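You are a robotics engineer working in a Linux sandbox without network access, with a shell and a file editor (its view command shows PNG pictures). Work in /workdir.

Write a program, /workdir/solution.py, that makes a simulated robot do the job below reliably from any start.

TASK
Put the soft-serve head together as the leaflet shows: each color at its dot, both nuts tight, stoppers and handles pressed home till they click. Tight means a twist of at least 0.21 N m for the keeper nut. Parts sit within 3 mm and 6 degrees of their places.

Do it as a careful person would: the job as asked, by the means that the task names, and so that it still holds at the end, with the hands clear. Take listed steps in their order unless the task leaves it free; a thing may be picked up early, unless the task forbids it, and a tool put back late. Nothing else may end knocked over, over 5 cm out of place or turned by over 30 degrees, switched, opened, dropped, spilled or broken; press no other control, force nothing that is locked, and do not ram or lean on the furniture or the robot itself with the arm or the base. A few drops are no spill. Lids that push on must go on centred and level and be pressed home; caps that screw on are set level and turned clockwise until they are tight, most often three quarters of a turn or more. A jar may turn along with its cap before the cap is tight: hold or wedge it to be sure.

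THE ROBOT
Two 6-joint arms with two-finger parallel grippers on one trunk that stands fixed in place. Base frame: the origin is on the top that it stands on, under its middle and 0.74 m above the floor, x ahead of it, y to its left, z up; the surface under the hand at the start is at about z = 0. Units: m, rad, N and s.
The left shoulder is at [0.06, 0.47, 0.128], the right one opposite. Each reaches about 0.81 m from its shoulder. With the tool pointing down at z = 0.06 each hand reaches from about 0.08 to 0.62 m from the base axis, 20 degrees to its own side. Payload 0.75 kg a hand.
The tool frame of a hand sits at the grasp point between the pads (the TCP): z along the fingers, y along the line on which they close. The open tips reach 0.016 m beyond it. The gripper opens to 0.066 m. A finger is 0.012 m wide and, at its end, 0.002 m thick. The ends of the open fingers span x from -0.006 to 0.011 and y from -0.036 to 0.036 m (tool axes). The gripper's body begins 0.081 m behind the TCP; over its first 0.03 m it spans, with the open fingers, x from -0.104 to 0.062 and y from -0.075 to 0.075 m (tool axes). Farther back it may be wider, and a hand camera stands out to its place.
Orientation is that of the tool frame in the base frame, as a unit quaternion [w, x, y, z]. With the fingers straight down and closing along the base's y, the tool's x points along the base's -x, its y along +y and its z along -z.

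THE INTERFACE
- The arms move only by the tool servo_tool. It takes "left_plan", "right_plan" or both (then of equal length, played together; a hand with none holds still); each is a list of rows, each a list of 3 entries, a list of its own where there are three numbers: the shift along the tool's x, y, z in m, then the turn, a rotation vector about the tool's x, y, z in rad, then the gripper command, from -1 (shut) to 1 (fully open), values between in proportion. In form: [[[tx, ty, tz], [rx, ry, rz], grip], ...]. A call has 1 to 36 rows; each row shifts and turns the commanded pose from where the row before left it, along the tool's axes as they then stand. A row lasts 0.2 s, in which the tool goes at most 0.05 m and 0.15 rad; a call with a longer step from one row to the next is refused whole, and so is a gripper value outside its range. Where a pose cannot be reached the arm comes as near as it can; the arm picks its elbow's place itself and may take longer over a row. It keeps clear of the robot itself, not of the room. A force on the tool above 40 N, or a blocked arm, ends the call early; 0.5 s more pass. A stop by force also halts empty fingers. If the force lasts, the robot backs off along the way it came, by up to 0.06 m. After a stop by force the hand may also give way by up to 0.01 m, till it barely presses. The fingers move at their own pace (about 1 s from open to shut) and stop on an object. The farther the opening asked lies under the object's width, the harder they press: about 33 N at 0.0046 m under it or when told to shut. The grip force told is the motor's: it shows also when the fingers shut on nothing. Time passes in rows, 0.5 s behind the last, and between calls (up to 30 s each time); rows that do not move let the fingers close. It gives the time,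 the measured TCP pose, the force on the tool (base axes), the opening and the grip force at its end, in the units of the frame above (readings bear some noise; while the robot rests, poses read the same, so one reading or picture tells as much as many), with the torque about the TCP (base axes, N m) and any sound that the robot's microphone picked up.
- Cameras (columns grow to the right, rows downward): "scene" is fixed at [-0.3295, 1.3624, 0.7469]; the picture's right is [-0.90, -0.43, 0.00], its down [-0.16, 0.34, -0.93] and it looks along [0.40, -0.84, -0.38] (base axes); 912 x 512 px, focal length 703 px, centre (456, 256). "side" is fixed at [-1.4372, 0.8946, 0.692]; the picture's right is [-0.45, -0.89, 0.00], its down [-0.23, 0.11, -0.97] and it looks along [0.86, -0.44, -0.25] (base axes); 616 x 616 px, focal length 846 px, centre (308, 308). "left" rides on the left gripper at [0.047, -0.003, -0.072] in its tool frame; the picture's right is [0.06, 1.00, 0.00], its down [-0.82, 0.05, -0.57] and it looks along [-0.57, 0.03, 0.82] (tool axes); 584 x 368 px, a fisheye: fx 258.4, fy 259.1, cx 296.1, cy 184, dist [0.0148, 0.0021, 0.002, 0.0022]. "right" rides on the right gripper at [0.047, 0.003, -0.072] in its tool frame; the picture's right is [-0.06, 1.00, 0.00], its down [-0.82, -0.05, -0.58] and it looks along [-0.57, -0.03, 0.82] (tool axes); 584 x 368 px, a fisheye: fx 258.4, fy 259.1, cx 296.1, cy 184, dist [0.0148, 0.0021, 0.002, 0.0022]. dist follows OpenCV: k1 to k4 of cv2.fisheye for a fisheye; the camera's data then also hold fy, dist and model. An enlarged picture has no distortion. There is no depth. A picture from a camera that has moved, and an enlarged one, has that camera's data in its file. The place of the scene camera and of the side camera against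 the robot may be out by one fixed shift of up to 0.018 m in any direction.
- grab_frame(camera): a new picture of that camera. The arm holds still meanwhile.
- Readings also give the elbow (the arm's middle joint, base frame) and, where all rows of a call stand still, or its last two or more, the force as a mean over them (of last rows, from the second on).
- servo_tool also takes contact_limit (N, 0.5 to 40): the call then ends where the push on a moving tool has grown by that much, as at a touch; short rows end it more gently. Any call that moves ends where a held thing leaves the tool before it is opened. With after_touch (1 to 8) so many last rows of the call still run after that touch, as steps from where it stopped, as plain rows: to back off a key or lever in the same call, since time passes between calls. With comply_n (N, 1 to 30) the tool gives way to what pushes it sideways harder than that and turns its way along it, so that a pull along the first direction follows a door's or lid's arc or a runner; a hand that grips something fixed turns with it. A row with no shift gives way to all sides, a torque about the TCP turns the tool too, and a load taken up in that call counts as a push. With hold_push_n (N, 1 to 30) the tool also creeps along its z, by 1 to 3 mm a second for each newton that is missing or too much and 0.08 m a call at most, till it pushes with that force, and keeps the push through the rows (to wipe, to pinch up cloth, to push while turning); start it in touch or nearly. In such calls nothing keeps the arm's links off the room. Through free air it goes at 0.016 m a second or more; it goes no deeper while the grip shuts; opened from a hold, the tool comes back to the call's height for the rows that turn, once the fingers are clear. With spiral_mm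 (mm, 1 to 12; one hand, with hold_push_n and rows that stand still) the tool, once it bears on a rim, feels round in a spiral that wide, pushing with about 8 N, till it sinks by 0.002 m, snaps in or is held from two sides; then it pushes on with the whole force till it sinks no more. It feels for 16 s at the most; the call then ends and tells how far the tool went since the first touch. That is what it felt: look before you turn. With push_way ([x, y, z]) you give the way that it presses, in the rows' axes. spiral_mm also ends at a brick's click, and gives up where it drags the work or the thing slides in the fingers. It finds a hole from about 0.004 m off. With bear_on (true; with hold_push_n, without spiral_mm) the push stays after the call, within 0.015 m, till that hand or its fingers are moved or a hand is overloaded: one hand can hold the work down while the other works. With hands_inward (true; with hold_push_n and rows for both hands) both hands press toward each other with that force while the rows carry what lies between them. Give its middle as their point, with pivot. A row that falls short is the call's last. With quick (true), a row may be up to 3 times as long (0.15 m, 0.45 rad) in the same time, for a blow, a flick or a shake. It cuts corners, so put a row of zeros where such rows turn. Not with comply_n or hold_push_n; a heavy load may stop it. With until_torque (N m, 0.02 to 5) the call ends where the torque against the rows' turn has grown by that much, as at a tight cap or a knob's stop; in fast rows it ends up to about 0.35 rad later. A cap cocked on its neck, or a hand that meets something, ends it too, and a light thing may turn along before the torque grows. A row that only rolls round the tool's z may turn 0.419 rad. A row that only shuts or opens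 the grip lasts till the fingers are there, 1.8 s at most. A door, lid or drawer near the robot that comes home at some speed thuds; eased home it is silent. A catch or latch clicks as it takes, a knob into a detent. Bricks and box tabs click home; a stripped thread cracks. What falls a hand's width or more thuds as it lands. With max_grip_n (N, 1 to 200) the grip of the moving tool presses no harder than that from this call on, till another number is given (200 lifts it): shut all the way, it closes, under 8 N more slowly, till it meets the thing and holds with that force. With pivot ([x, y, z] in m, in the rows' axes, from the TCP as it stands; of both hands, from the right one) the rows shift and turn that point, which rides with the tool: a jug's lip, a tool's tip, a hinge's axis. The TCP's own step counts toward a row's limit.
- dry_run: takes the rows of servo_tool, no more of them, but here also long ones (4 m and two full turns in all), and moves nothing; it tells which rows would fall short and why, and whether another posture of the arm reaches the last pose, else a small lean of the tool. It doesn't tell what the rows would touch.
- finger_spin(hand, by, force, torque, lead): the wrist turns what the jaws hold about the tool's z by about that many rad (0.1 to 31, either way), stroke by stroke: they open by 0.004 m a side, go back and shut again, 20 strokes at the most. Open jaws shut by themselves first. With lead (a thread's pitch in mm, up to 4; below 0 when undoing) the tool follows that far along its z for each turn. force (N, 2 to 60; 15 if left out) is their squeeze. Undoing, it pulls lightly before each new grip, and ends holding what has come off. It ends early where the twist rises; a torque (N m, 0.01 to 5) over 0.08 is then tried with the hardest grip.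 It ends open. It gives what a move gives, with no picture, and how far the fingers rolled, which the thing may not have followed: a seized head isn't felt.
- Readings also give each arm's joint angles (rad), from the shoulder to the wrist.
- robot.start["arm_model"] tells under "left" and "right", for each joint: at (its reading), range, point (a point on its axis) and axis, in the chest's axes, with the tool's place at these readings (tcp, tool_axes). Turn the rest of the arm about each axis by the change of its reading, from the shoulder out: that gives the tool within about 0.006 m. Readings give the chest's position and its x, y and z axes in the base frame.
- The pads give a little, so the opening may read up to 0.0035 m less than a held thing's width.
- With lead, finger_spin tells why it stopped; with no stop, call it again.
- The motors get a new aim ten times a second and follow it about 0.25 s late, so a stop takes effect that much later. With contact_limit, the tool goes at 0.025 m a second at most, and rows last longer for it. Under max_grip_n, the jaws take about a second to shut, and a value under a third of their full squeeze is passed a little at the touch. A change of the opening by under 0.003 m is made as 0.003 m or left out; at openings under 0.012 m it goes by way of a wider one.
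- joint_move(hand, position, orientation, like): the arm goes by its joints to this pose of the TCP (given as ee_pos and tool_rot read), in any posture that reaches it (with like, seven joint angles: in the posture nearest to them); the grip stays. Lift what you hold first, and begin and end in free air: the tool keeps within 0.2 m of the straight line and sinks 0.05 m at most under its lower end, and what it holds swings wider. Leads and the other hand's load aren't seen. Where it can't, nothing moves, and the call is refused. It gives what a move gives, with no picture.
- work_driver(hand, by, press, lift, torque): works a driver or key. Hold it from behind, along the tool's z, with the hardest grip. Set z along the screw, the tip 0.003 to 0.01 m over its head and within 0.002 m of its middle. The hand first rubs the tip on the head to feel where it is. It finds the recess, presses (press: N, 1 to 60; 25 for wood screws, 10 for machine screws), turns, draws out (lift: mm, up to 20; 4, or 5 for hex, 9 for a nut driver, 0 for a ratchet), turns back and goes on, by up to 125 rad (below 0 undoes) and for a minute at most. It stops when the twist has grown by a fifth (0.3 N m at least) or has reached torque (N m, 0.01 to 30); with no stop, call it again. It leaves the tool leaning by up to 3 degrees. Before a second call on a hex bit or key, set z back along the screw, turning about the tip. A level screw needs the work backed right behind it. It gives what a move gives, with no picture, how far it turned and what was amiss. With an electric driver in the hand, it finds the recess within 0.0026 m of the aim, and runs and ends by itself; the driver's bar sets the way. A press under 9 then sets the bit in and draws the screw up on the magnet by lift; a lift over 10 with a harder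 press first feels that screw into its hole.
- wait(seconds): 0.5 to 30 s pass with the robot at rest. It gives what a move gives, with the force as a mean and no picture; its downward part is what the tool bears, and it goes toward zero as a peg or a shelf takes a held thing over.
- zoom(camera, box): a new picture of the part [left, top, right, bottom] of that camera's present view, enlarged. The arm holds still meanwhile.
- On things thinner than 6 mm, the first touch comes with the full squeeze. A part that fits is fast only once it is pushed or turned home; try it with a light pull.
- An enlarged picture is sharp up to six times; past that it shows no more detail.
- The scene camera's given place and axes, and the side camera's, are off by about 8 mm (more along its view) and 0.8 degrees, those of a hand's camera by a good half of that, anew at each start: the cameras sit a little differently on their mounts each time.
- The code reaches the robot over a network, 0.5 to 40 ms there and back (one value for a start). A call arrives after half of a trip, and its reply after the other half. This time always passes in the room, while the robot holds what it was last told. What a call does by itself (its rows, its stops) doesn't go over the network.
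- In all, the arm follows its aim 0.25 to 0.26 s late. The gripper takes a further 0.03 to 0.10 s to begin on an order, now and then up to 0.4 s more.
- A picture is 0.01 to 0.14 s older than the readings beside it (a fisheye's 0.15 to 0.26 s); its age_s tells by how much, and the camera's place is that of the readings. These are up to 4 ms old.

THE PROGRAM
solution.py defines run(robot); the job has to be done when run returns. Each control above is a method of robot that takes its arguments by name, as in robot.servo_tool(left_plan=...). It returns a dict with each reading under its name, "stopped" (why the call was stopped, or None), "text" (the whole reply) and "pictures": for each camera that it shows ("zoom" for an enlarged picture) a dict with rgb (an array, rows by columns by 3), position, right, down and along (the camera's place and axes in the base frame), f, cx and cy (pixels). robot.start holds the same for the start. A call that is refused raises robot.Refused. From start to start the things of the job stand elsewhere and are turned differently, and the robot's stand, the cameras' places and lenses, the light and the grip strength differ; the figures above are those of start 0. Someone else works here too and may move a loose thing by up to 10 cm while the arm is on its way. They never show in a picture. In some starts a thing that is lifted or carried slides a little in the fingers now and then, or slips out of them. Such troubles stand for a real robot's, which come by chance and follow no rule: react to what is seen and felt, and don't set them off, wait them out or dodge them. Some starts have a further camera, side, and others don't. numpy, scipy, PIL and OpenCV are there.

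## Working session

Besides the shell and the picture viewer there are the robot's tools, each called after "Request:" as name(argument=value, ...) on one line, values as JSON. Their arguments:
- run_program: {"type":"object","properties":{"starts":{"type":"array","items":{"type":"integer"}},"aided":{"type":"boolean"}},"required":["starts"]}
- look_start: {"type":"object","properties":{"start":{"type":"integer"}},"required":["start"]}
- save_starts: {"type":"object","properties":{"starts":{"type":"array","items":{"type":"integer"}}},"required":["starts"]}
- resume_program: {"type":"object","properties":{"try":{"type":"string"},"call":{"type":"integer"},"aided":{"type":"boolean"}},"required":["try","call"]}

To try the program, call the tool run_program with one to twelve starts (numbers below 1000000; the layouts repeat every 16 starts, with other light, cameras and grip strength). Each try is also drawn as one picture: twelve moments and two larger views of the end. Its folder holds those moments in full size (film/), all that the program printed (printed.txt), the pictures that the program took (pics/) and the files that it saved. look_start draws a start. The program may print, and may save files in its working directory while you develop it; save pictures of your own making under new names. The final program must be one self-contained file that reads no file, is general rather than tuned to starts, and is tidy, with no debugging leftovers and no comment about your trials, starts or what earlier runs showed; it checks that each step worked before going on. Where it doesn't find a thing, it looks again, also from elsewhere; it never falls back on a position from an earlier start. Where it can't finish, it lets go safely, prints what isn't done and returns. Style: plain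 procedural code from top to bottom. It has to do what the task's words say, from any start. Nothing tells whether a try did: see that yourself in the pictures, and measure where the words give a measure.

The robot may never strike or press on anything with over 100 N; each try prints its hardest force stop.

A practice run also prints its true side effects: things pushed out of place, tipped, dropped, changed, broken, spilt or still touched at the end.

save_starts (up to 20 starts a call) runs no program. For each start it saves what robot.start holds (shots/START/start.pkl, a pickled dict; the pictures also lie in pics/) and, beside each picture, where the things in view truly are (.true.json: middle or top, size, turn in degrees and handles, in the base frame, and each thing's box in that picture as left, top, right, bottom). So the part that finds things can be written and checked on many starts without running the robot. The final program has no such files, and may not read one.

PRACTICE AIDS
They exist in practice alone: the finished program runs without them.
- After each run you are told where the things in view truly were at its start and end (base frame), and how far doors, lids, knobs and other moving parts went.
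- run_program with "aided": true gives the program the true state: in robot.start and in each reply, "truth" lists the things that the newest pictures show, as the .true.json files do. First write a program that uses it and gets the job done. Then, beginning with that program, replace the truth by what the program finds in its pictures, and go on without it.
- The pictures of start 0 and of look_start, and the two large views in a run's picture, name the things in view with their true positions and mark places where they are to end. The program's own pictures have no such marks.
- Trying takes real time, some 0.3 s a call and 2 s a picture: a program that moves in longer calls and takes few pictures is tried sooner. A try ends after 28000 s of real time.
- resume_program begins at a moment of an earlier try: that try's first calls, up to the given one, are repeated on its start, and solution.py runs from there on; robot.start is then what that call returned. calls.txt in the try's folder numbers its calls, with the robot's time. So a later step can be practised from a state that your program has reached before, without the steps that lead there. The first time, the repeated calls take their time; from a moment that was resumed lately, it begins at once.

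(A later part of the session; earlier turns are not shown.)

```bash
cd /workdir && cat src/00_header.py src/10_geometry.py src/15_solids.py
```

```text
"""Puts the soft-serve head together in the leaflet's order: stoppers, valves, springs, bar, nuts, handles."""
from itertools import permutations, product
from types import SimpleNamespace

import cv2
import numpy as np
from numpy.linalg import inv, norm
from scipy.optimize import least_squares
from scipy.spatial.transform import Rotation

X, Y, Z = np.eye(3)

# The arms
SIDE = {'left': 1, 'right': -1}
UPPER_ARM, FOREARM, HAND_LENGTH, ELBOW_BEND = 0.30585, 0.3, 0.1997, 0.19595
JOINT_LOW = np.array([-2.6, -1.5, 0.42, -2.2, 0.25, -2.98])
JOINT_HIGH = np.array([2.6, 1.15, 2.85, 2.2, 2.12, 2.98])
OPEN = 0.066
# How uncertain each arm is at the start: joint zeros, base shift, camera shift and camera turn
ERROR_SIZE = np.array([0.01] * 3 + [0.04] * 3 + [0.002] * 3 + [0.004] * 3 + [0.007] * 3)
WIDE = [110, 0, 480, 190]  # the part of a hand camera's view that the fingers leave free

# The head, in its own frame: origin on the table under the middle bore, x to the rear
HEAD_TOP, LEDGE_TOP, SHOULDER_TOP, STUD_TOP = 0.110, 0.100, 0.142, 0.164
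BORES = (0.048, 0.0, -0.048)
STUDS = (0.098, -0.098)
PORTS = ((0.048, 0.062), (0.048, -0.062))
# For each kind of part: how high its foot is when it is home, and where it first meets what it goes into or onto
SEAT = {'stopper': 0.08, 'valve': 0.05, 'spring': 0.112, 'bar': SHOULDER_TOP, 'nut': 0.15, 'handle': 0.158}
MOUTH = {'stopper': LEDGE_TOP, 'valve': HEAD_TOP, 'spring': 0.178, 'bar': 0.178, 'nut': STUD_TOP, 'handle': 0.178}

# The boards on either side: half width, and pegs and sockets as x, y, radius and top
BOARD_TOP = 0.008
BOARDS = {'left': (0.09, [(0.042, y, 0.018, 0.028) for y in (-0.056, 0, 0.056)] + [(-0.042, y, 0.005, 0.02) for y in (-0.056, 0, 0.056)]),
          'right': (0.10, [(0.042, y, 0.005, 0.02) for y in (-0.06, 0, 0.06)] + [(-0.042, y, 0.01, 0.029) for y in (0.024, 0.072)]
                    + [(-0.042, y, 0.003, 0.018) for y in (-0.024, -0.072)])}
LEAFLET_LEAN = 0.628
BAR_REST = 0.014

# The round parts, from the bottom up: height and radius in mm, and the tint of the band that begins there
PROFILES = {
    'stopper': ((0, 0, 'white'), (0, 4.5, 'white'), (1.5, 6, 'white'), (9.2, 6, 'black'), (10.8, 6, 'white'), (20, 6, 'own'),
                (20, 9, 'own'), (38, 9, 'own'), (40, 7, 'own'), (40, 0, '')),
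    'valve': ((0, 0, 'white'), (0, 12, 'white'), (2, 14, 'white'), (54, 14, 'own'), (61, 14, 'own'), (62, 13, 'own'),
              (62, 6, 'own'), (126, 6, 'own'), (128, 4, 'own'), (128, 0, '')),
    'spring': ((0, 0, 'own'), (0, 11, 'own'), (29, 11, 'own'), (29, 0, '')),
    'nut': ((0, 0, 'hole'), (0, 4.3, 'own'), (0, 9.5, 'own'), (4, 9.5, 'own'), (4, 13.5, 'own'), (20, 13.5, 'own'),
            (20, 4.3, 'hole'), (20, 0, '')),
    'handle': ((0, 0, ''), (0, 6.2, 'metal'), (0, 9.7, 'metal'), (14, 9.7, 'own'), (14, 9.45, 'own'), (52, 13, 'own'),
               (62, 13, 'own'), (67, 9, 'own'), (67, 0, '')),
}
TINT_RANK = ('', 'metal', 'white', 'own', 'black', 'hole')  # an edge between two tints is known by the later one
# Ranges of hue, in degrees, and of saturation
COLOURS = {'red': (-12, 11, 0.42, 2), 'brown': (9, 72, 0.19, 0.63), 'yellow': (38, 68, 0.55, 2), 'blue': (190, 235, 0.36, 2),
           'green': (105, 155, 0.28, 2)}

FLAVOURS = ('brown', 'blue', 'yellow')
LEAST_LIKENESS = {'stopper': 0.5, 'valve': 0.58, 'spring': 0.23, 'bar': 0.5, 'nut': 0.56, 'handle': 0.6}

# Where parts are held, at which angles to their axis, and how far they are lifted before they travel
GRASP_HEIGHT = {'stopper': 0.031, 'valve': 0.112, 'spring': 0.016, 'bar': 0.004, 'nut': 0.013, 'handle': 0.055}
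GRASP_ANGLES = {kind: (0, 15, 25, 35, 45, 52, 60, 75, 90, 110, 135, -15, -30, -45, -60, -75, -90, -110, -135) for kind in PROFILES}
GRASP_ANGLES['bar'] = (0, 10, 20, 27, 35, 42, -10, -20, -30)
LIFT = {'stopper': 0.045, 'valve': 0.045, 'spring': 0.04, 'bar': 0.04, 'nut': 0.04, 'handle': 0.04}

# The stretch of table that is searched, cell by cell
CELL = 0.002
TABLE_X, TABLE_Y = np.meshgrid(np.arange(-0.02, 0.66, CELL), np.arange(-0.6, 0.66, CELL), indexing='ij')

arms = {}
world = SimpleNamespace()
rng = np.random.default_rng(0)


class Setback(Exception):
    """A step didn't go as planned."""


# ---------------------------------------------------------------- geometry

def unit(v):
    return v / (np.linalg.norm(v, axis=-1, keepdims=True) + 1e-12)


def turn(rotvec):
    """Rotation matrices of rotation vectors, with any leading dimensions."""
    rotvec = np.array(rotvec, float)
    return Rotation.from_rotvec(rotvec.reshape(-1, 3)).as_matrix().reshape(rotvec.shape + (3,))


def about(axis, angle):
    return turn(np.multiply.outer(angle, axis))


def frame(rot=np.eye(3), at=(0.0, 0.0, 0.0)):
    rot, at = np.asarray(rot, float), np.asarray(at, float)
    out = np.zeros(np.broadcast_shapes(rot.shape[:-2], at.shape[:-1]) + (4, 4))
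    out[..., :3, :3], out[..., :3, 3], out[..., 3, 3] = rot, at, 1.0
    return out


def shifted(pose, by):
    return frame(at=by) @ pose


def from_vector(v):
    v = np.asarray(v, float)
    return frame(turn(v[..., 3:]), v[..., :3])


def to_vector(pose):
    rotvec = Rotation.from_matrix(pose[..., :3, :3].reshape(-1, 3, 3)).as_rotvec()
    return np.concatenate([pose[..., :3, 3], rotvec.reshape(pose.shape[:-2] + (3,))], -1)


def place(pose, points):
    """Points given in a frame (or in many frames), in that frame's parent."""
    return np.asarray(points, float) @ np.swapaxes(pose[..., :3, :3], -1, -2) + pose[..., None, :3, 3]


def spot(pose, point):
    return pose[..., :3, :3] @ np.asarray(point, float) + pose[..., :3, 3]


def upright(x, y, z=0.0, yaw=0.0):
    return frame(about(Z, yaw), np.stack(np.broadcast_arrays(x, y, z), -1))


def hand_pose(at, heading, lean):
    """Fingers down and leaning toward a heading; a positive lean lowers the camera's side."""
    return frame(about(Z, heading) @ about(Y, np.pi - np.asarray(lean, float)), at)


def grid(*axes):
    return [a.ravel() for a in np.meshgrid(*axes, indexing='ij')]


# ---------------------------------------------------------------- kinematics

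def other_hand(hand):
    return 'left' if hand == 'right' else 'right'


def parking_pose(hand):
    return hand_pose([0.27, 0.51 * SIDE[hand], 0.36], 0.15 * SIDE[hand], 0.0)


def shoulder(hand):
    return np.array([0.06, 0.47 * SIDE[hand], 0.128])


def arm_points(hand, q):
    """Elbow, wrist and tool pose at joint angles q (any leading dimensions)."""
    base = about(Z, q[..., 0])
    elbow = shoulder(hand) + UPPER_ARM * (base @ about(Y, q[..., 1] + ELBOW_BEND))[..., 2]
    rot = base @ about(Y, q[..., 1] + q[..., 2])
    wrist = elbow + FOREARM * rot[..., 2]
    rot = rot @ about(Z, q[..., 3]) @ about(Y, q[..., 4]) @ about(Z, q[..., 5])
    return elbow, wrist, frame(rot, wrist + HAND_LENGTH * rot[..., 2])


def forward(hand, q):
    return arm_points(hand, q)[2]


def inverse(hand, pose):
    """Joint angles, elbow up, for tool poses; beyond reach the arm is stretched toward them."""
    w = pose[..., :3, 3] - HAND_LENGTH * pose[..., :3, 2] - shoulder(hand)
    d = np.linalg.norm(w, axis=-1)
    pitch = np.arctan2(np.hypot(w[..., 0], w[..., 1]), w[..., 2])
    upper = pitch - np.arccos(np.clip((UPPER_ARM**2 + d * d - FOREARM**2) / (2 * UPPER_ARM * d), -1, 1))
    fore = pitch + np.arccos(np.clip((FOREARM**2 + d * d - UPPER_ARM**2) / (2 * FOREARM * d), -1, 1))
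    waist = np.arctan2(w[..., 1], w[..., 0])
    r = np.swapaxes(about(Z, waist) @ about(Y, fore), -1, -2) @ pose[..., :3, :3]
    return np.stack([waist, upper - ELBOW_BEND, fore - upper + ELBOW_BEND, np.arctan2(r[..., 1, 2], r[..., 0, 2]),
                     np.arccos(np.clip(r[..., 2, 2], -1, 1)), np.arctan2(r[..., 2, 1], -r[..., 2, 0])], -1)


def joint_room(q):
    """How far the nearest joint is from the end of its useful range; negative outside it."""
    return np.minimum(q - JOINT_LOW, JOINT_HIGH - q).min(-1)


def jacobian(hand, q):
    here, moved = forward(hand, q), forward(hand, q + 1e-5 * np.eye(6))
    spin = Rotation.from_matrix(moved[:, :3, :3] @ here[:3, :3].T).as_rotvec()
    return np.hstack([moved[:, :3, 3] - here[:3, 3], spin]).T / 1e-5


def true_pose(hand, q, errors=None):
    """Where the tool really is when the motors read q."""
    errors = arms[hand].errors if errors is None else errors
    return shifted(forward(hand, q + errors[:6]), errors[6:9])


def joints_for(hand, pose):
    """What the motors read when the tool really is at this pose."""
    errors = arms[hand].errors
    return inverse(hand, shifted(pose, -errors[6:9])) - errors[:6]


# ---------------------------------------------------------------- solids

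def box(pose, low, high):
    low, high = np.array(low), np.array(high)
    return pose @ frame(at=(low + high) / 2), (high - low) / 2, False


def rod(pose, x, y, bottom, top, radius):
    return pose @ frame(at=(x, y, (bottom + top) / 2)), np.array([radius, radius, (top - bottom) / 2]), True


def gap(solid, points):
    """Distances of points from a solid; negative inside it."""
    pose, half, is_round = solid
    d = np.abs((points - pose[:3, 3]) @ pose[:3, :3])
    d = np.stack([np.hypot(d[..., 0], d[..., 1]), d[..., 2]], -1) - half[1:] if is_round else d - half
    return norm(np.maximum(d, 0), axis=-1) + np.minimum(d.max(-1), 0)


def skin(solid):
    """Points spread through a solid."""
    pose, half, is_round = solid
    points = np.stack(grid(*[np.linspace(-1, 1, 7)] * 3), 1)
    if is_round:
        points[:, :2] /= np.maximum(norm(points[:, :2], axis=1, keepdims=True), 1)
    return place(pose, points * half)


def in_sight(eyes, points, solids):
    """Whether no solid stands between eyes and points."""
    steps = np.geomspace(0.002, 0.2, 22).reshape((-1,) + (1,) * max(eyes.ndim, points.ndim))
    path = points + np.minimum(steps, norm(eyes - points, axis=-1, keepdims=True)) * unit(eyes - points)
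    clear = np.ones(path.shape[1:-1], bool)
    for solid in solids:
        clear &= gap(solid, path).min(0) > -0.0005
    return clear


def profile_of(kind):
    """Heights and radii of a round part's corners."""
    return np.array([corner[:2] for corner in PROFILES[kind]]).T / 1000


def length(kind):
    return 0.008 if kind == 'bar' else PROFILES[kind][-1][0] / 1000


def middle(part):
    return spot(part.pose, length(part.kind) / 2 * Z)


def part_solids(kind, pose):
    if kind == 'bar':
        return [box(pose, (-0.015, -0.112, 0), (0.015, 0.112, 0.008))]
    z, r = profile_of(kind)
    return [rod(pose, 0, 0, z[k], z[k + 1], max(r[k], r[k + 1])) for k in range(len(z) - 1) if z[k + 1] - z[k] > 0.0019]


def head_solids():
    head = world.head
    return ([box(head, (-0.028, -0.112, 0), (0.028, 0.112, HEAD_TOP)), box(head, (0.028, -0.112, 0), (0.066, 0.112, LEDGE_TOP)),
             box(head, (0.066, -0.096, 0.015), (0.082, 0.096, 0.096)), box(head, (-0.041, -0.13, 0), (0.079, 0.13, 0.004))]
            + [rod(head, 0, y, HEAD_TOP, SHOULDER_TOP, 0.009) for y in STUDS]
            + [rod(head, 0, y, SHOULDER_TOP, STUD_TOP, 0.004) for y in STUDS])


def robot_solids():
    """The arms' feet and the camera pole."""
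    base = np.eye(4)
    solids = [rod(base, 0, 0, 0, 0.075, 0.055), rod(frame(about(Y, -0.4), 0.08 * Z), 0, 0, -0.03, 0.7, 0.04)]
    for hand in SIDE:
        x, y, _ = shoulder(hand)
        solids += [rod(base, x, y, 0, 0.012, 0.11), rod(base, x, y, 0, 0.17, 0.072), box(base, (-0.16, y - 0.06, 0), (x, y + 0.06, 0.07))]
    return solids


def leaflet_solids(pose):
    """The leaflet leans back from its lower edge, where its frame lies."""
    return [box(pose @ frame(about(Y, LEAFLET_LEAN)), (0, -0.21, 0), (0.03, 0.21, 0.327)), box(pose, (0.05, -0.21, 0), (0.2, 0.21, 0.06))]


def board_solids(hand, pose):
    half, pegs = BOARDS[hand]
    return [box(pose, (-0.085, -half, 0), (0.085, half, BOARD_TOP))] + [rod(pose, x, y, 0, top, r) for x, y, r, top in pegs]


def finger_points(opening):
    """Corners and edge points of one finger and then the other, in the tool's frame."""
    z, across, outer = grid([0.016, 0.009, 0.002, -0.006, -0.016, -0.028, -0.042, -0.056], np.linspace(-1, 1, 5), [0, 1])
    one = np.stack([0.003 + across * (0.006 + 0.42 * (0.016 - z)), opening / 2 + outer * (0.002 + 0.3 * (0.016 - z)), z], 1)
    return np.stack([one, one * [1, -1, 1]])


def link(start, end, radius):
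    way = unit(end - start)
    return rod(frame(turn(unit(np.cross(Z, way)) * np.arccos(way[2])), start), 0, 0, -radius, norm(end - start) + radius, radius)


def arm_solids(hand, q):
    elbow, wrist, pose = arm_points(hand, q)
    return [link(shoulder(hand), elbow, 0.055), link(elbow, wrist, 0.04), box(pose, (-0.125, -0.08, -0.2), (0.065, 0.08, -0.06)),
            box(pose, (-0.03, -0.06, -0.06), (0.035, 0.06, 0.016))]


def fixed_solids():
    """All that is known to stand on the table, but for the loose parts."""
    return head_solids() + robot_solids() + [solid for solids in world.fixtures.values() for solid in solids]


def loose_solids(but=None):
    return [solid for part in world.parts if part is not but and part.pose is not None for solid in part_solids(part.kind, part.pose)]


def balls(low, high, radius):
    """Balls (x, y, z, radius) that fill a box."""
    axes = [np.linspace(a + radius, b - radius, max(1, int(np.ceil((b - a) / (1.5 * radius)) - 1))) for a, b in zip(low, high)]
    return np.stack(grid(*axes, [radius]), 1)


def hand_balls(opening):
    """The hand in the tool's frame; all but the fingers has some room to spare."""
    fingers = finger_points(opening).reshape(-1, 3)
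    body = np.vstack([balls((-0.022, -0.076, -0.094), (0.022, 0.076, -0.064), 0.015), balls((0.036, -0.016, -0.11), (0.066, 0.016, -0.068), 0.015),
                      balls((-0.106, -0.028, -0.132), (-0.02, 0.028, -0.1), 0.016), balls((-0.124, -0.028, -0.16), (-0.06, 0.028, -0.118), 0.018),
                      balls((-0.04, -0.04, -0.24), (0.04, 0.04, -0.09), 0.04)])
    return np.vstack([np.c_[fingers, np.zeros(len(fingers))], body + [0, 0, 0, 0.004]])


def part_balls(kind, pose):
    if kind == 'bar':
        local = balls((-0.015, -0.112, -0.002), (0.015, 0.112, 0.01), 0.006)
    else:
        heights = np.arange(0.006, length(kind) - 0.003, 0.007)
        local = np.stack([0 * heights, 0 * heights, heights, np.interp(heights, *profile_of(kind))], 1)
    return np.c_[place(pose, local[:, :3]), local[:, 3]]


def clearance(hand, q, shape, solids):
    """How near an arm, with this shape at its end, comes to the table, itself or a solid, for each row of joint angles."""
    elbow, wrist, poses = arm_points(hand, q)
    points, radii = place(poses, shape[:, :3]), shape[:, 3]
    upper, out = (elbow - shoulder(hand))[:, None], points - shoulder(hand)
    own = norm(out - upper * np.clip((out * upper).sum(-1, keepdims=True) / UPPER_ARM ** 2, 0, 1), axis=-1) - 0.05
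    least = (np.minimum(points[..., 2], own) - radii).min(1)
    forearm = np.linspace(elbow, wrist, 6, axis=1)
    for solid in solids:
        near = gap(solid, poses[:, :3, 3] - 0.08 * poses[:, :3, 2]) < 0.22
        if near.any():
            least[near] = np.minimum(least[near], (gap(solid, points[near]) - radii).min(1))
        if solid[1].max() > 0.1:
            least = np.minimum(least, gap(solid, forearm).min(1) - 0.045)
    return least


def obstacles(hand, but=None):
    """All that a hand has to keep off, the walls and the room that hasn't been searched included."""
    base, other = np.eye(4), other_hand(hand)
    room = [box(base, (0.69, -1, 0), (1, 1, 1)), box(base, (-1, -1, 0), (1, -0.66, 1)), box(base, (0.6, -1, 0), (1, 1, 0.08))]
    return room + world.unsearched + fixed_solids() + loose_solids(but) + arm_solids(other, joints_for(other, parking_pose(other)))
```

```bash
cd /workdir && cat src/20_motion.py
```

```text
# ---------------------------------------------------------------- moving

def note(reply):
    """Keeps the readings of a reply."""
    for hand, arm in arms.items():
        w, x, y, z = reply[hand + '_tool_rot']
        arm.read = frame(Rotation.from_quat([x, y, z, w]).as_matrix(), reply[hand + '_ee_pos'])
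        arm.q = inverse(hand, arm.read)
        arm.width = reply[hand + '_width']
        arm.force = np.array(reply.get(hand + '_mean force', reply[hand + '_contact_force']))
        arm.torque = np.array(reply[hand + '_wrist_torque'])
    world.reply = reply
    return reply


def tool(hand):
    return true_pose(hand, arms[hand].q)


def play(hand, poses, **options):
    """Sends the commanded pose through poses (as the motors read them), one row each."""
    arm = arms[hand]
    for first in range(0, len(poses), 36):
        chunk = np.array([arm.command, *poses[first:first + 36]])
        grip = float(np.clip(2 * arm.opening / OPEN - 1, -1, 1))
        rows = [[step[:3].tolist(), step[3:].tolist(), grip] for step in to_vector(inv(chunk[:-1]) @ chunk[1:])]
        note(world.robot.servo_tool(**{hand + '_plan': rows}, **options))
        arm.command = chunk[-1]
        if world.reply['stopped']:
            arm.command = arm.read
            return False
    return True


def straight(start, end, step=0.04):
    shift, spin = end[:3, 3] - start[:3, 3], to_vector(inv(start) @ end)[3:]
    count = int(max(1, np.ceil(norm(shift) / step), np.ceil(norm(spin) / 0.14)))
    part = np.arange(1, count + 1)[:, None] / count
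    return list(frame(start[:3, :3] @ turn(part * spin), start[:3, 3] + part * shift))


def joint_rows(hand, route):
    """Tool poses, a row apart, along straight lines in joint space."""
    rows = []
    for a, b in zip(route, route[1:]):
        fine = forward(hand, np.linspace(a, b, 41))
        steps = to_vector(inv(fine[:-1]) @ fine[1:])
        cost = np.maximum(norm(steps[:, :3], axis=1) / 0.044, norm(steps[:, 3:], axis=1) / 0.135)
        along = np.r_[0, np.cumsum(cost + 1e-9)]
        part = np.interp(np.linspace(0, along[-1], int(along[-1]) + 2)[1:], along, np.linspace(0, 1, 41))
        rows += list(forward(hand, a + part[:, None] * (b - a)))
    return rows


def follow(hand, pose, step=0.03, rest=0, **options):
    """Takes the tool along a straight line to a true pose, allowing for how far it now trails its command."""
    arm = arms[hand]
    end = forward(hand, joints_for(hand, pose) + inverse(hand, arm.command) - arm.q)
    return play(hand, straight(arm.command, end, step) + [end] * rest, **options)


def nudge(hand, by, step=0.04, rest=0, **options):
    end = shifted(arms[hand].command, by)
    return play(hand, straight(arms[hand].command, end, step) + [end] * rest, **options)


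def set_fingers(hand, opening, **options):
    arms[hand].opening = opening
    return play(hand, [arms[hand].command], **options)


def swing(hand, route, rest=0):
    """Takes the arm through joint angles."""
    rows = joint_rows(hand, [inverse(hand, arms[hand].command), *route])
    arms[hand].parked = False
    if not play(hand, rows + rows[-1:] * rest):
        raise Setback(world.reply['stopped'])
    if np.abs(arms[hand].q - route[-1]).max() > 0.2:
        raise Setback('the arm fell short')


def carried_shape(hand):
    arm = arms[hand]
    shape = hand_balls(max(arm.width, arm.opening))
    shape = np.vstack([shape[:160].reshape(16, 5, 2, 4)[:, ::2].reshape(-1, 4), shape[160:]])
    return shape if arm.part is None else np.vstack([shape, part_balls(arm.part.kind, arm.held)])


def find_route(hand, goal):
    """Joint angles to pass through to a goal, well clear of everything; None if there is no such way."""
    shape, solids = carried_shape(hand), obstacles(hand, arms[hand].part)
    ends = np.array([arms[hand].q, goal])
    ends_at, ends_clear = forward(hand, ends), clearance(hand, ends + arms[hand].errors[:6], shape, solids)

    def is_free(route):
        q = np.vstack([np.linspace(a, b, int(np.abs((b - a) * [60, 60, 45, 25, 25, 15]).max()) + 2) for a, b in zip(route, route[1:])])
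        away = norm(forward(hand, q)[:, None, :3, 3] - ends_at[:, :3, 3], axis=2)
        wanted = np.minimum((np.minimum(ends_clear, 0.012) - 0.003 + 0.25 * away).min(1), 0.028)
        return joint_room(q[5:]).min(initial=1) > -0.05 and np.all(clearance(hand, q + arms[hand].errors[:6], shape, solids) > wanted)

    def raised(pose, height, inward):
        at = pose[:3, 3] + (shoulder(hand) - pose[:3, 3]) * [inward, inward, 0]
        return inverse(hand, frame(pose[:3, :3], [at[0], at[1], max(at[2], height)]))

    routes = [ends]
    for height, inward in zip(*grid((0.14, 0.22, 0.28, 0.34), (0, 0.1, 0.25))):
        first, last = (raised(pose, height, inward) for pose in ends_at)
        routes += [[ends[0], first, goal], [ends[0], last, goal], [ends[0], first, last, goal]]
    for _ in range(60):
        first, last = (raised(pose, rng.uniform(0.1, 0.34), rng.uniform(-0.05, 0.1)) for pose in ends_at)
        routes.append([ends[0], first, (first + last) / 2 + rng.normal(size=6) * 0.3 - [0, 0.2, 0, 0, 0, 0], last, goal])
    return next((route[1:] for route in routes if is_free(route)), None)


def travel(hand, goal, rest=0):
    """Takes an arm to joint angles, with the other one out of the way."""
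    other = other_hand(hand)
    if not arms[other].parked:
        park(other)
    route = find_route(hand, goal)
    if route is None:
        raise Setback('no free way for the arm')
    swing(hand, route, rest)


def park(hand):
    goal = joints_for(hand, parking_pose(hand))
    route = find_route(hand, goal)
    if route is None:
        raise Setback('no free way to park the arm')
    swing(hand, route)
    arms[hand].parked = True


def reset_posture(hand):
    """Parks an arm that is in free air by its joints, elbow up, whatever its posture is."""
    q = inverse(hand, parking_pose(hand))
    x, y, z, w = Rotation.from_matrix(parking_pose(hand)[:3, :3]).as_quat().tolist()
    like = np.insert(q * [-SIDE[hand], 1, 1, -SIDE[hand], 1, -SIDE[hand]], 2, 0.0)
    note(world.robot.joint_move(hand=hand, position=parking_pose(hand)[:3, 3].tolist(), orientation=[w, x, y, z], like=like.tolist()))
    arms[hand].command, arms[hand].parked = parking_pose(hand), True
```

```bash
cd /workdir && cat src/30_camera.py src/40_measuring.py
```

```text
# ---------------------------------------------------------------- pictures

def camera_mount(hand, errors=None):
    errors = arms[hand].errors if errors is None else errors
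    return arms[hand].mount @ from_vector(errors[9:15])


def camera(hand):
    return tool(hand) @ camera_mount(hand)


def camera_of(view):
    return true_pose(view.hand, view.q) @ camera_mount(view.hand)


def snap(hand, box=WIDE):
    """An undistorted picture of a part of a hand camera's view."""
    picture = world.robot.zoom(camera=hand, box=[float(edge) for edge in box])['pictures']['zoom']
    view = SimpleNamespace(hand=hand, q=arms[hand].q, width=arms[hand].width, rgb=picture['rgb'], f=picture['f'],
                           centre=np.array([picture['cx'], picture['cy']]) - 0.5)
    view.smooth = cv2.GaussianBlur(view.rgb.astype(np.float32), (0, 0), 0.8)
    view.camera = camera_of(view)
    return view


def snap_at(hand, points, margin):
    """An enlarged picture that holds these points and a margin (in m) around them."""
    lens = arms[hand].lens
    local = place(inv(camera(hand)), points)
    off_axis = np.arccos(unit(local)[:, 2:])
    pixels = np.array([lens['cx'], lens['cy']]) + lens['f'] * off_axis * unit(local[:, :2])
    pad = max(margin * lens['f'] / norm(local, axis=1).min(), 30)
    size = np.array(lens['rgb'].shape[1::-1])
    low, high = np.clip(pixels.min(0) - pad, 0, size - 40), np.clip(pixels.max(0) + pad, 40, size)
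    return snap(hand, [*low, *high])


def project(view, points, camera=None):
    camera = view.camera if camera is None else camera
    local = (points - camera[:3, 3]) @ camera[:3, :3]
    return view.centre + view.f * local[..., :2] / np.maximum(local[..., 2:], 1e-3)


def pixels_per_mm(view, point):
    return view.f / (1000 * max((point - view.camera[:3, 3]) @ view.camera[:3, 2], 0.03))


def rays(view, pixels):
    local = (np.asarray(pixels, float) - view.centre) / view.f
    return unit(np.concatenate([local, np.ones_like(local[..., :1])], -1)) @ view.camera[:3, :3].T


def on_level(view, pixels, height):
    way = rays(view, pixels)
    return view.camera[:3, 3] + way * (height - view.camera[2, 3]) / np.minimum(way[..., 2:], -1e-3)


def sample(image, pixels, outside=np.nan):
    """Interpolated values of a float image at a two-dimensional array of pixels."""
    pixels = np.clip(pixels, -9, 9999).astype(np.float32)
    return cv2.remap(image, pixels[..., 0], pixels[..., 1], cv2.INTER_LINEAR, borderValue=(outside,) * 3)


def edge_pixels(view, pose, points, tangents, outward):
    """Where a thing's edge points show in a picture, and the outward normals there."""
    pixels, ahead, beyond = project(view, place(pose, [points, points + 1e-4 * tangents, points + 1e-4 * outward]))
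    normals = unit(ahead - pixels)[:, ::-1] * [1, -1]
    return pixels, normals * np.where(((beyond - pixels) * normals).sum(1, keepdims=True) < 0, -1, 1)


def find_edges(view, pixels, normals, reach, signed):
    """The strongest edge within reach of each pixel along its normal; signed edges go from bright to dark."""
    steps = np.arange(-reach - 1.5, reach + 1.6, 0.5)
    profile = sample(view.smooth, pixels[:, None] + steps[:, None] * normals[:, None])
    change = np.nan_to_num(profile[:, :-4] - profile[:, 4:])
    strength = change.mean(2) if signed else norm(change, axis=2) / np.sqrt(3)
    best, each = strength[:, 1:-1].argmax(1) + 1, np.arange(len(pixels))
    before, peak, after = (strength[each, best + k] for k in (-1, 0, 1))
    offset = steps[2:-2][best] + 0.25 * np.clip((before - after) / (before - 2 * peak + after - 1e-6), -2, 2)
    return pixels + offset[:, None] * normals, (peak > 7) & (peak >= before) & (peak >= after)


def fit_outline(views, outline, pose, spread, reaches, signed=False):
    """Moves a pose till its outline lies on the pictures' edges. Also gives the share of points that found an edge.

    outline(view, pose) gives points, tangents and outward normals in the thing's own frame, and spread is how far
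    each of the six coordinates may be off. Every picture but the last may be out by a fraction of a millimetre.
    """
    slack = [0.5 * pixels_per_mm(view, pose[:3, 3]) for view in views[:-1]] + [1e-3]
    start, pull = pose, 1 / np.square(np.r_[spread, np.repeat(slack, 2)])
    step = np.zeros(len(pull))
    for reach in reaches:
        found, count = [], 0
        for k, view in enumerate(views):
            points, tangents, outward = outline(view, pose)
            pixels, normals = edge_pixels(view, pose, points, tangents, outward)
            keep = np.all((pixels > 2) & (pixels < len(view.rgb) - 3), axis=1)
            if keep.any():
                edges, good = find_edges(view, pixels[keep] + step[6 + 2 * k:8 + 2 * k], normals[keep], reach, signed)
                found.append((k, points[keep][good], edges[good], normals[keep][good]))
                count += keep.sum()

        def misses(step):
            moved = start @ from_vector(step[:6])
            return np.concatenate([np.zeros(0)] + [
                ((project(views[k], place(moved, points)) + step[6 + 2 * k:8 + 2 * k] - edges) * normals).sum(1)
                for k, points, edges, normals in found])

        for _ in range(4):
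            miss = misses(step)
            slope = np.stack([(misses(step + 1e-6 * way) - miss) / 1e-6 for way in np.eye(len(step))], 1)
            weight = 1 / (1 + (miss / (0.2 * reach)) ** 2) / (0.5 * reach) ** 2
            step = step - np.linalg.solve(slope.T * weight @ slope + np.diag(pull), slope.T @ (weight * miss) + pull * step)
        pose = start @ from_vector(step[:6])
    return pose, (np.abs(misses(step)) < 0.4 * reaches[-1]).sum() / max(count, 20)


def circle_outline(centre, radius, count):
    """A level circle whose normals point to its middle."""
    angle = np.arange(count) * 2 * np.pi / count
    radial = np.stack([np.cos(angle), np.sin(angle), 0 * angle], 1)
    return np.stack([centre + radius * radial, np.cross(Z, radial), -radial])


def line_outline(start, end, outward, count):
    points = np.array(start) + np.linspace(0.04, 0.96, count)[:, None] * np.subtract(end, start)
    return np.stack(np.broadcast_arrays(points, unit(np.subtract(end, start)), outward))


# ---------------------------------------------------------------- the head, and calibration on it

def head_outline(view, pose):
    pieces = [circle_outline([0, y, HEAD_TOP], 0.0144, 30) for y in BORES]
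    pieces += [circle_outline([x, y, LEDGE_TOP], 0.0063, 16) for x, y in PORTS]
    for side in (1, -1):
        y = 0.112 * side
        pieces += [line_outline([-0.028, y, HEAD_TOP], [0.028, y, HEAD_TOP], side * Y, 12),
                   line_outline([0.033, y, LEDGE_TOP], [0.066, y, LEDGE_TOP], side * Y, 8)]
    for x, z in ((-0.028, HEAD_TOP), (0.028, HEAD_TOP), (0.066, LEDGE_TOP)):
        pieces.append(line_outline([x, -0.112, z], [x, 0.112, z], np.sign(x) * X, 30))
    return np.concatenate(pieces, 1)


def match_head(view):
    """The head's rough pose, from a template of its white top with the dark bores."""
    cell = 0.002
    x, y = np.meshgrid(np.arange(0.05, 0.68, cell), np.arange(-0.42, 0.42, cell), indexing='ij')
    top = sample(view.smooth.min(2), project(view, np.stack([x, y, 0 * x + HEAD_TOP], -1)), 100.0)
    a, b = np.meshgrid(*[np.arange(-65, 66) * cell] * 2, indexing='ij')
    best = (-1, None)
    for yaw in np.radians(np.arange(-45, 46, 3)):
        u, v = a * np.cos(yaw) + b * np.sin(yaw), b * np.cos(yaw) - a * np.sin(yaw)
        holes = np.any([np.hypot(u, v - y) < 0.0144 for y in BORES], 0)
        white = (np.abs(u - 0.019) < 0.047) & (np.abs(v) < 0.112) & ~holes
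        template = np.zeros(a.shape)
        for region, weight in ((white, 1), (holes, -0.6), ((np.abs(u - 0.025) < 0.053) & (np.abs(v) < 0.124) & ~white & ~holes, -0.4)):
            template[region] = weight / region.sum()
        score = cv2.filter2D(top, -1, template.astype(np.float32))
        at = np.unravel_index(score.argmax(), score.shape)
        if score[at] > best[0]:
            best = (score[at], upright(x[at], y[at], 0, yaw))
    return best[1]


def sight_head(view, guesses):
    """Measures the head's pose in a picture and keeps it for the calibration."""
    spread = [0.03] * 3 + [0.1] * 3
    pose, share = max((fit_outline([view], head_outline, guess, spread, (10, 7, 5, 3, 2, 2), signed=True)
                       for guess in guesses), key=lambda fit: fit[1])
    if share < 0.55:
        return False
    world.sightings.append((view.hand, view.q, inv(view.camera) @ pose))
    return True


def calibrate():
    """Finds the head's pose and both arms' errors that explain all sightings of the head."""
    def unpack(x):
        return upright(x[0], x[1], 0, x[2]), dict(zip(SIDE, x[3:].reshape(2, -1) * ERROR_SIZE))

    def misses(x):
        head, errors = unpack(x)
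        out = [x[3:]]
        for hand in SIDE:
            mine = [sighting for sighting in world.sightings if sighting[0] == hand]
            if mine:
                q, seen = np.array([s[1] for s in mine]), np.array([s[2] for s in mine])
                top = frame(at=HEAD_TOP * Z)
                miss = to_vector(inv(head @ top) @ true_pose(hand, q, errors[hand]) @ camera_mount(hand, errors[hand]) @ seen @ top)
                out.append((miss / [0.0003, 0.0003, 0.0004, 0.003, 0.003, 0.0015]).ravel())
        return np.concatenate(out)

    yaw = np.arctan2(world.head[1, 0], world.head[0, 0])
    start = np.r_[world.head[:2, 3], yaw, np.concatenate([arms[hand].errors / ERROR_SIZE for hand in SIDE])]
    world.head, errors = unpack(least_squares(misses, start, loss='soft_l1', f_scale=2.0, x_scale='jac').x)
    for hand in SIDE:
        arms[hand].errors = errors[hand]


def viewing_poses(target, distance, heading, lean, roll):
    """Tool poses whose camera has the target in the free part of its view."""
    rot = hand_pose(np.zeros(3), heading, lean)[..., :3, :3] @ about(Z, roll)
    sight = rot @ unit(np.array([-0.15, 0, 1]))
    return frame(rot, target - np.asarray(distance)[..., None] * sight - rot @ [0.047, 0, -0.072])


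def heading_to(hand, point):
    away = np.asarray(point)[:2] - shoulder(hand)[:2]
    return np.arctan2(away[1], away[0])


def learn_arm(hand):
    """Looks at the head from very different postures, to learn where the tool and its camera really are."""
    greys = [np.full((1, 3), 128.0)]
    for distance, aside, lean, roll in ((0.33, 0.0, 0.6, 0.0), (0.24, -0.5, 0.45, 1.2), (0.22, 0.0, 0.35, 2.5),
                                        (0.22, 0.7, 0.7, 1.0), (0.20, 0.0, 0.3, -0.2), (0.22, -0.7, 0.7, -1.0),
                                        (0.23, 0.0, 0.4, -2.5), (0.30, 0.4, 0.9, -0.9)):
        target = spot(world.head, [0.015, 0, HEAD_TOP])
        poses = viewing_poses(target, distance, heading_to(hand, target) + aside, lean + np.arange(0, 0.5, 0.05), roll)
        q = joints_for(hand, poses)
        usable = np.flatnonzero((joint_room(q) > 0.05) & (poses[:, 2, 3] > 0.205))
        if len(usable):
            swing(hand, [q[usable[0]]], rest=2)
            view = snap(hand)
            pixels = view.smooth[:300:6, ::6].reshape(-1, 3)
            greys.append(pixels[(pixels.min(1) > 60) & (pixels.max(1) < 235) & (pixels.min(1) > 0.7 * pixels.max(1))])
            known = sum(sighting[0] == hand for sighting in world.sightings) > 3
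            if (known and sight_head(view, [world.head])) or sight_head(view, [match_head(view), world.head]):
                calibrate()
    greys = np.vstack(greys)
    arms[hand].grey = np.median(greys / greys.mean(1, keepdims=True), 0).astype(np.float32)
    return sum(sighting[0] == hand for sighting in world.sightings) >= 4


def begin(robot):
    world.robot, world.sightings, world.head = robot, [], upright(0.34, 0.02)
    world.fixtures, world.parts, world.empty, world.unsearched = {}, [], [], []
    for hand in SIDE:
        arms[hand] = SimpleNamespace(errors=np.zeros(len(ERROR_SIZE)), opening=OPEN, lens=robot.start['pictures'][hand], part=None, held=None, parked=False)
    note(robot.start)
    for arm in arms.values():
        axes = np.array([arm.lens[key] for key in ('right', 'down', 'along')]).T
        arm.mount = inv(arm.read) @ frame(Rotation.from_matrix(axes).as_matrix(), arm.lens['position'])
        arm.command = arm.read


# ---------------------------------------------------------------- measuring parts

def blur(image, sigma):
    return cv2.GaussianBlur(image, (0, 0), sigma)


def tint_map(view, tint, scale):
    """How much each pixel looks like a tint; scale is the picture's pixels per millimetre."""
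    rgb = view.smooth / (255 * arms[view.hand].grey)
    hue, saturation, value = cv2.split(cv2.cvtColor(rgb, cv2.COLOR_RGB2HSV))
    plain = np.clip(2.5 - saturation / 0.12, 0, 1)
    if tint in COLOURS:
        low, high, least, most = COLOURS[tint]
        hue = (hue + 90) % 360 - 90
        return (np.clip(np.minimum(hue - low, high - hue) / 5 + 0.5, 0, 1) * (value > 0.06)
                * np.clip(np.minimum(saturation - least, most - saturation) / 0.1 + 0.5, 0, 1))
    if tint == 'white':
        return np.clip(1.5 * np.log(rgb.min(2) + 0.1), -1.3, 0) + 1
    if tint in ('black', 'hole'):
        return np.maximum(-np.log(value + 0.02) - 0.6, 0)
    disc = cv2.getStructuringElement(cv2.MORPH_ELLIPSE, (2 * int(1.3 * scale + 1) + 1,) * 2)
    wire = np.minimum(3 * cv2.morphologyEx(np.log(rgb.min(2) + 0.1), cv2.MORPH_TOPHAT, disc), 1) * plain
    if tint == 'wire':
        return blur(wire, 0.3 * scale) - 0.6 * blur(wire, 2 * scale)
    return np.minimum(4 * blur(wire, 1.5 * scale), 1)


def round_outline(kind, eye):
    """The edges of a round part that show from an eye in its frame: points, tangents, outward normals and bands."""
    z, r = profile_of(kind)
    tints = [corner[2] for corner in PROFILES[kind]]
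    along = unit(np.stack([np.diff(r), np.diff(z)], 1))
    far, bearing = np.hypot(eye[0], eye[1]), np.arctan2(eye[1], eye[0])
    pieces = []

    def add(angle, radius, height, tangent, outward, band):
        out = np.stack([np.cos(bearing + angle), np.sin(bearing + angle), 0 * angle], 1)
        radius, lobe = np.reshape(radius, (-1, 1)), 8 * (bearing + angle[:, None])
        wave = 0.037 * (kind == 'nut') * (radius > 0.013)
        tangents = np.cross(Z, out) - 8 * wave * np.sin(lobe) * out if tangent is None else tangent[0] * out + tangent[1] * Z
        pieces.append(np.hstack([radius * (1 + wave * np.cos(lobe)) * out + np.reshape(height, (-1, 1)) * Z, tangents,
                                 outward[0] * out + outward[1] * Z, np.full((len(angle), 1), band)]))

    for k in range(1, len(z) - 1):
        angle = np.linspace(0, 2 * np.pi, int(r[k] * 4000), endpoint=False)
        below, above = (along[j, 1] * (far * np.cos(angle) - r[k]) - along[j, 0] * (eye[2] - z[k]) > 0 for j in (k - 1, k))
        marked = tints[k] != tints[k - 1] or along[k] @ along[k - 1] < 0.5
        upper = TINT_RANK.index(tints[k]) >= TINT_RANK.index(tints[k - 1])
        add(angle[below & (~above | (marked and not upper))], r[k], z[k], None, along[k - 1], k - 1)
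        add(angle[above & (~below | (marked and upper))], r[k], z[k], None, -along[k], k)
        cosine = (r[k] + along[k, 0] * (eye[2] - z[k]) / max(along[k, 1], 1e-6)) / far
        if abs(cosine) < 1 and along[k, 1] > 0.3:
            count = int((z[k + 1] - z[k]) / 0.0022)
            share, side = grid((np.arange(count) + 0.5) / max(count, 1), [-1, 1])
            add(side * np.arccos(cosine), r[k] + share * (r[k + 1] - r[k]), z[k] + share * (z[k + 1] - z[k]), along[k],
                along[k, ::-1] * [1, -1], k)
    edges = np.vstack(pieces)
    path = edges[:, :3] + np.geomspace(0.001, 0.07, 14)[:, None, None] * unit(eye - edges[:, :3])
    hidden = np.hypot(path[..., 0], path[..., 1]) < np.interp(path[..., 2], z, r, 0, 0) - 0.0002
    edges = edges[~hidden.any(0)]
    return edges[:, :3], edges[:, 3:6], edges[:, 6:9], edges[:, 9].astype(int)


def eye_in(view, pose):
    return spot(inv(pose), view.camera[:3, 3])


def helix():
    """The middle line of a spring's wire."""
    turns = np.linspace(0, 5, 120)
    height = np.interp(turns, [0, 1, 4, 5], [0.0012, 0.00345, 0.02555, 0.0278])
    return np.stack([0.0098 * np.cos(2 * np.pi * turns), 0.0098 * np.sin(2 * np.pi * turns), height], 1)


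def outline_likeness(views, part, near):
    """A function that tells how well the tints on either side of a part's outline suit a pose, for many shifts of it."""
    names = [part.colour if corner[2] == 'own' else corner[2] for corner in PROFILES[part.kind]]
    scales = [pixels_per_mm(view, near) for view in views]
    tints = [{name: blur(tint_map(view, name, scale), 0.6 * scale) for name in set(names) - {'metal', ''}}
             for view, scale in zip(views, scales)]

    def likeness(pose, shifts):
        total, centre = np.zeros(len(shifts)), spot(pose, length(part.kind) / 2 * Z)
        for view, scale, maps in zip(views, scales, tints):
            points, tangents, outward, bands = round_outline(part.kind, eye_in(view, pose))
            pixels, normals = edge_pixels(view, pose, points, tangents, outward)
            pixels = pixels + (project(view, centre + shifts) - project(view, centre))[:, None]
            used = np.isin(np.take(names, bands), list(maps))
            for name in set(np.take(names, bands[used])):
                mine = used & (np.take(names, bands) == name)
                inside, outside = (sample(maps[name], pixels[:, mine] + way * scale * normals[mine]) for way in (-1.3, 1.3))
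                suits = np.nan_to_num(np.clip(inside - outside, -0.2, 0.6) + 0.15 * np.minimum(inside, 1))
                total += suits.sum(1) * (3 if name == 'hole' else 1) / max(used.sum(), 20)
        return total / len(views)
    return likeness


def wire_likeness(views, near):
    """The same for a spring, from the bright line along its wire."""
    maps = [tint_map(view, 'wire', pixels_per_mm(view, near)) for view in views]

    def likeness(pose, shifts):
        points = place(pose, helix()) + shifts[:, None]
        return np.mean([sample(wire, project(view, points), 0.0).mean(1) for view, wire in zip(views, maps)], 0)
    return likeness


def climb(likeness, kind, pose, reach, swing, rounds=4, tries=10):
    """Tries random shifts and turns about the part's middle, ever smaller; gives the best likeness and its pose."""
    half = frame(at=length(kind) / 2 * Z)
    best = (-np.inf, pose)
    for size in 0.6 ** np.arange(rounds):
        for rotvec in np.vstack([np.zeros(3), size * rng.normal(size=(tries, 3)) * swing]):
            turned = best[1] @ half @ frame(turn(rotvec)) @ inv(half)
            shifts = np.vstack([np.zeros(3), size * reach * rng.normal(size=(60, 3))])
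            scores = likeness(turned, shifts)
            if scores.max() > best[0]:
                best = (scores.max(), shifted(turned, shifts[scores.argmax()]))
    return best


def resting_poses(kind):
    """The ways a round part can rest on a level top, each with its middle over the origin."""
    z, r = profile_of(kind)
    half = length(kind) / 2
    poses = [frame()] + [frame(about(X, np.pi), 2 * half * Z)] * (kind in ('nut', 'stopper', 'handle'))
    tilts = {'nut': (0.5, np.pi / 2), 'handle': (1.52,), 'spring': (0.3, np.pi / 2)}.get(kind, (np.pi / 2,))
    for tilt, yaw in zip(*grid(tilts, np.arange(0, 2 * np.pi, np.pi / 10))):
        rot = about(Z, yaw) @ about(Y, tilt)
        poses.append(frame(rot, -half * rot[:, 2] * [1, 1, 0] - np.min(z * np.cos(tilt) - r * np.sin(tilt)) * Z))
    return poses


def best_first(found):
    return sorted(found, key=lambda item: -item[0])


def rough_poses(likeness, kind, near):
    """Resting poses near a place on the table or a board, each with its likeness; the first stands upright."""
    found = []
    for pose in resting_poses(kind):
        pose = shifted(pose, [near[0], near[1], 0.003])
        for reach, count, heights in ((0.0175, 8 if found else 18, (-0.003, 0.005)), (0.003, 5, (-0.002, 0, 0.002))):
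            shifts = np.stack(grid(*[np.linspace(-reach, reach, count)] * 2, heights), 1)
            scores = likeness(pose, shifts)
            pose = shifted(pose, shifts[scores.argmax()])
        found.append((scores.max(), pose))
    return found


def fit_round(views, kind, pose, spread, reaches, around=()):
    """Fits a round part's outline, turning it about its middle; spread is in m and rad, the reaches in mm."""
    half = length(kind) / 2 * Z

    def outline(view, centred):
        points, tangents, outward, _ = round_outline(kind, eye_in(view, centred) + half)
        seen = in_sight(view.camera[:3, 3], place(centred, points - half), around)
        return points[seen] - half, tangents[seen], outward[seen]

    scale = np.mean([pixels_per_mm(view, spot(pose, half)) for view in views])
    reaches = [max(1.5, round(2 * reach * scale) / 2) for reach in reaches]
    spins, free = ((0, 0.26, 0.52), 0.3) if kind == 'nut' else ((0,), 1e-4)
    centred, share = max((fit_outline(views, outline, pose @ upright(*half, spin), [spread[0]] * 3 + [spread[1]] * 2 + [free], reaches)
                          for spin in spins), key=lambda fit: fit[1])
    return centred @ frame(at=-half), share


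def fit_spring(likeness, poses):
    """Fits the wire to rough poses of a spring, in which its turn about its own axis is unknown."""
    shifts = np.stack(grid(*[np.linspace(-0.0036, 0.0036, 7)] * 2, (-0.0015, 0, 0.0015)), 1)
    found = []
    for pose in poses:
        for spin in np.arange(0, 2 * np.pi, np.pi / 4):
            scores = likeness(pose @ frame(about(Z, spin)), shifts)
            found.append((scores.max(), shifted(pose @ frame(about(Z, spin)), shifts[scores.argmax()])))
    found = [climb(likeness, 'spring', pose, 0.001, [0.07, 0.07, 0.3]) for _, pose in best_first(found)[:8]]
    found += [climb(likeness, 'spring', best_first(found)[0][1] @ frame(about(Z, 2 * np.pi * part), 0.0074 * part * Z), 0.001, [0.07, 0.07, 0.3])
              for part in (-1, -0.5, -0.25, 0.25, 0.5, 1)]
    return climb(likeness, 'spring', best_first(found)[0][1], 0.0005, [0.03, 0.03, 0.2])


def measure_round(views, part, near):
    """The likeness and pose of a round part that rests near a place."""
    likeness = outline_likeness(views, part, near)
    standing, *others = rough_poses(likeness, part.kind, near)
    poses = [pose for _, pose in [standing] + best_first(others)]
    if part.kind == 'spring':
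        return fit_spring(wire_likeness(views, near), poses[:24])
    around = [solid for solid in fixed_solids() if gap(solid, near) < 0.08]
    found = []
    for pose, swing in zip(poses, (0, 0.15, 0.15, 0.15)):
        pose = climb(likeness, part.kind, pose, 0.002, [swing, swing, 0], rounds=5)[1]
        pose, share = fit_round(views, part.kind, pose, (0.004, 0.15), (2, 1.5, 1, 0.6, 0.5), around)
        found.append((likeness(pose, np.zeros((1, 3)))[0] + 0.4 * share + 0.03 * (pose[2, 2] > 0.997), pose))
    return best_first(found)[0]


def bar_outline(view, pose):
    """The top face of the bar, with its five holes."""
    pieces = [circle_outline([0, y, 0.008], 0.0072, 20) for y in BORES] + [circle_outline([0, y, 0.008], 0.0049, 14) for y in STUDS]
    for side in (1, -1):
        pieces += [line_outline([0.015 * side, -0.112, 0.008], [0.015 * side, 0.112, 0.008], side * X, 36),
                   line_outline([-0.011, 0.112 * side, 0.008], [0.011, 0.112 * side, 0.008], side * Y, 6)]
    return np.concatenate(pieces, 1)


def fit_bar(views, pose, spread, reaches):
    scale = np.mean([pixels_per_mm(view, pose[:3, 3]) for view in views])
    return fit_outline(views, bar_outline, pose, spread, [max(1.5, round(2 * reach * scale) / 2) for reach in reaches])
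```

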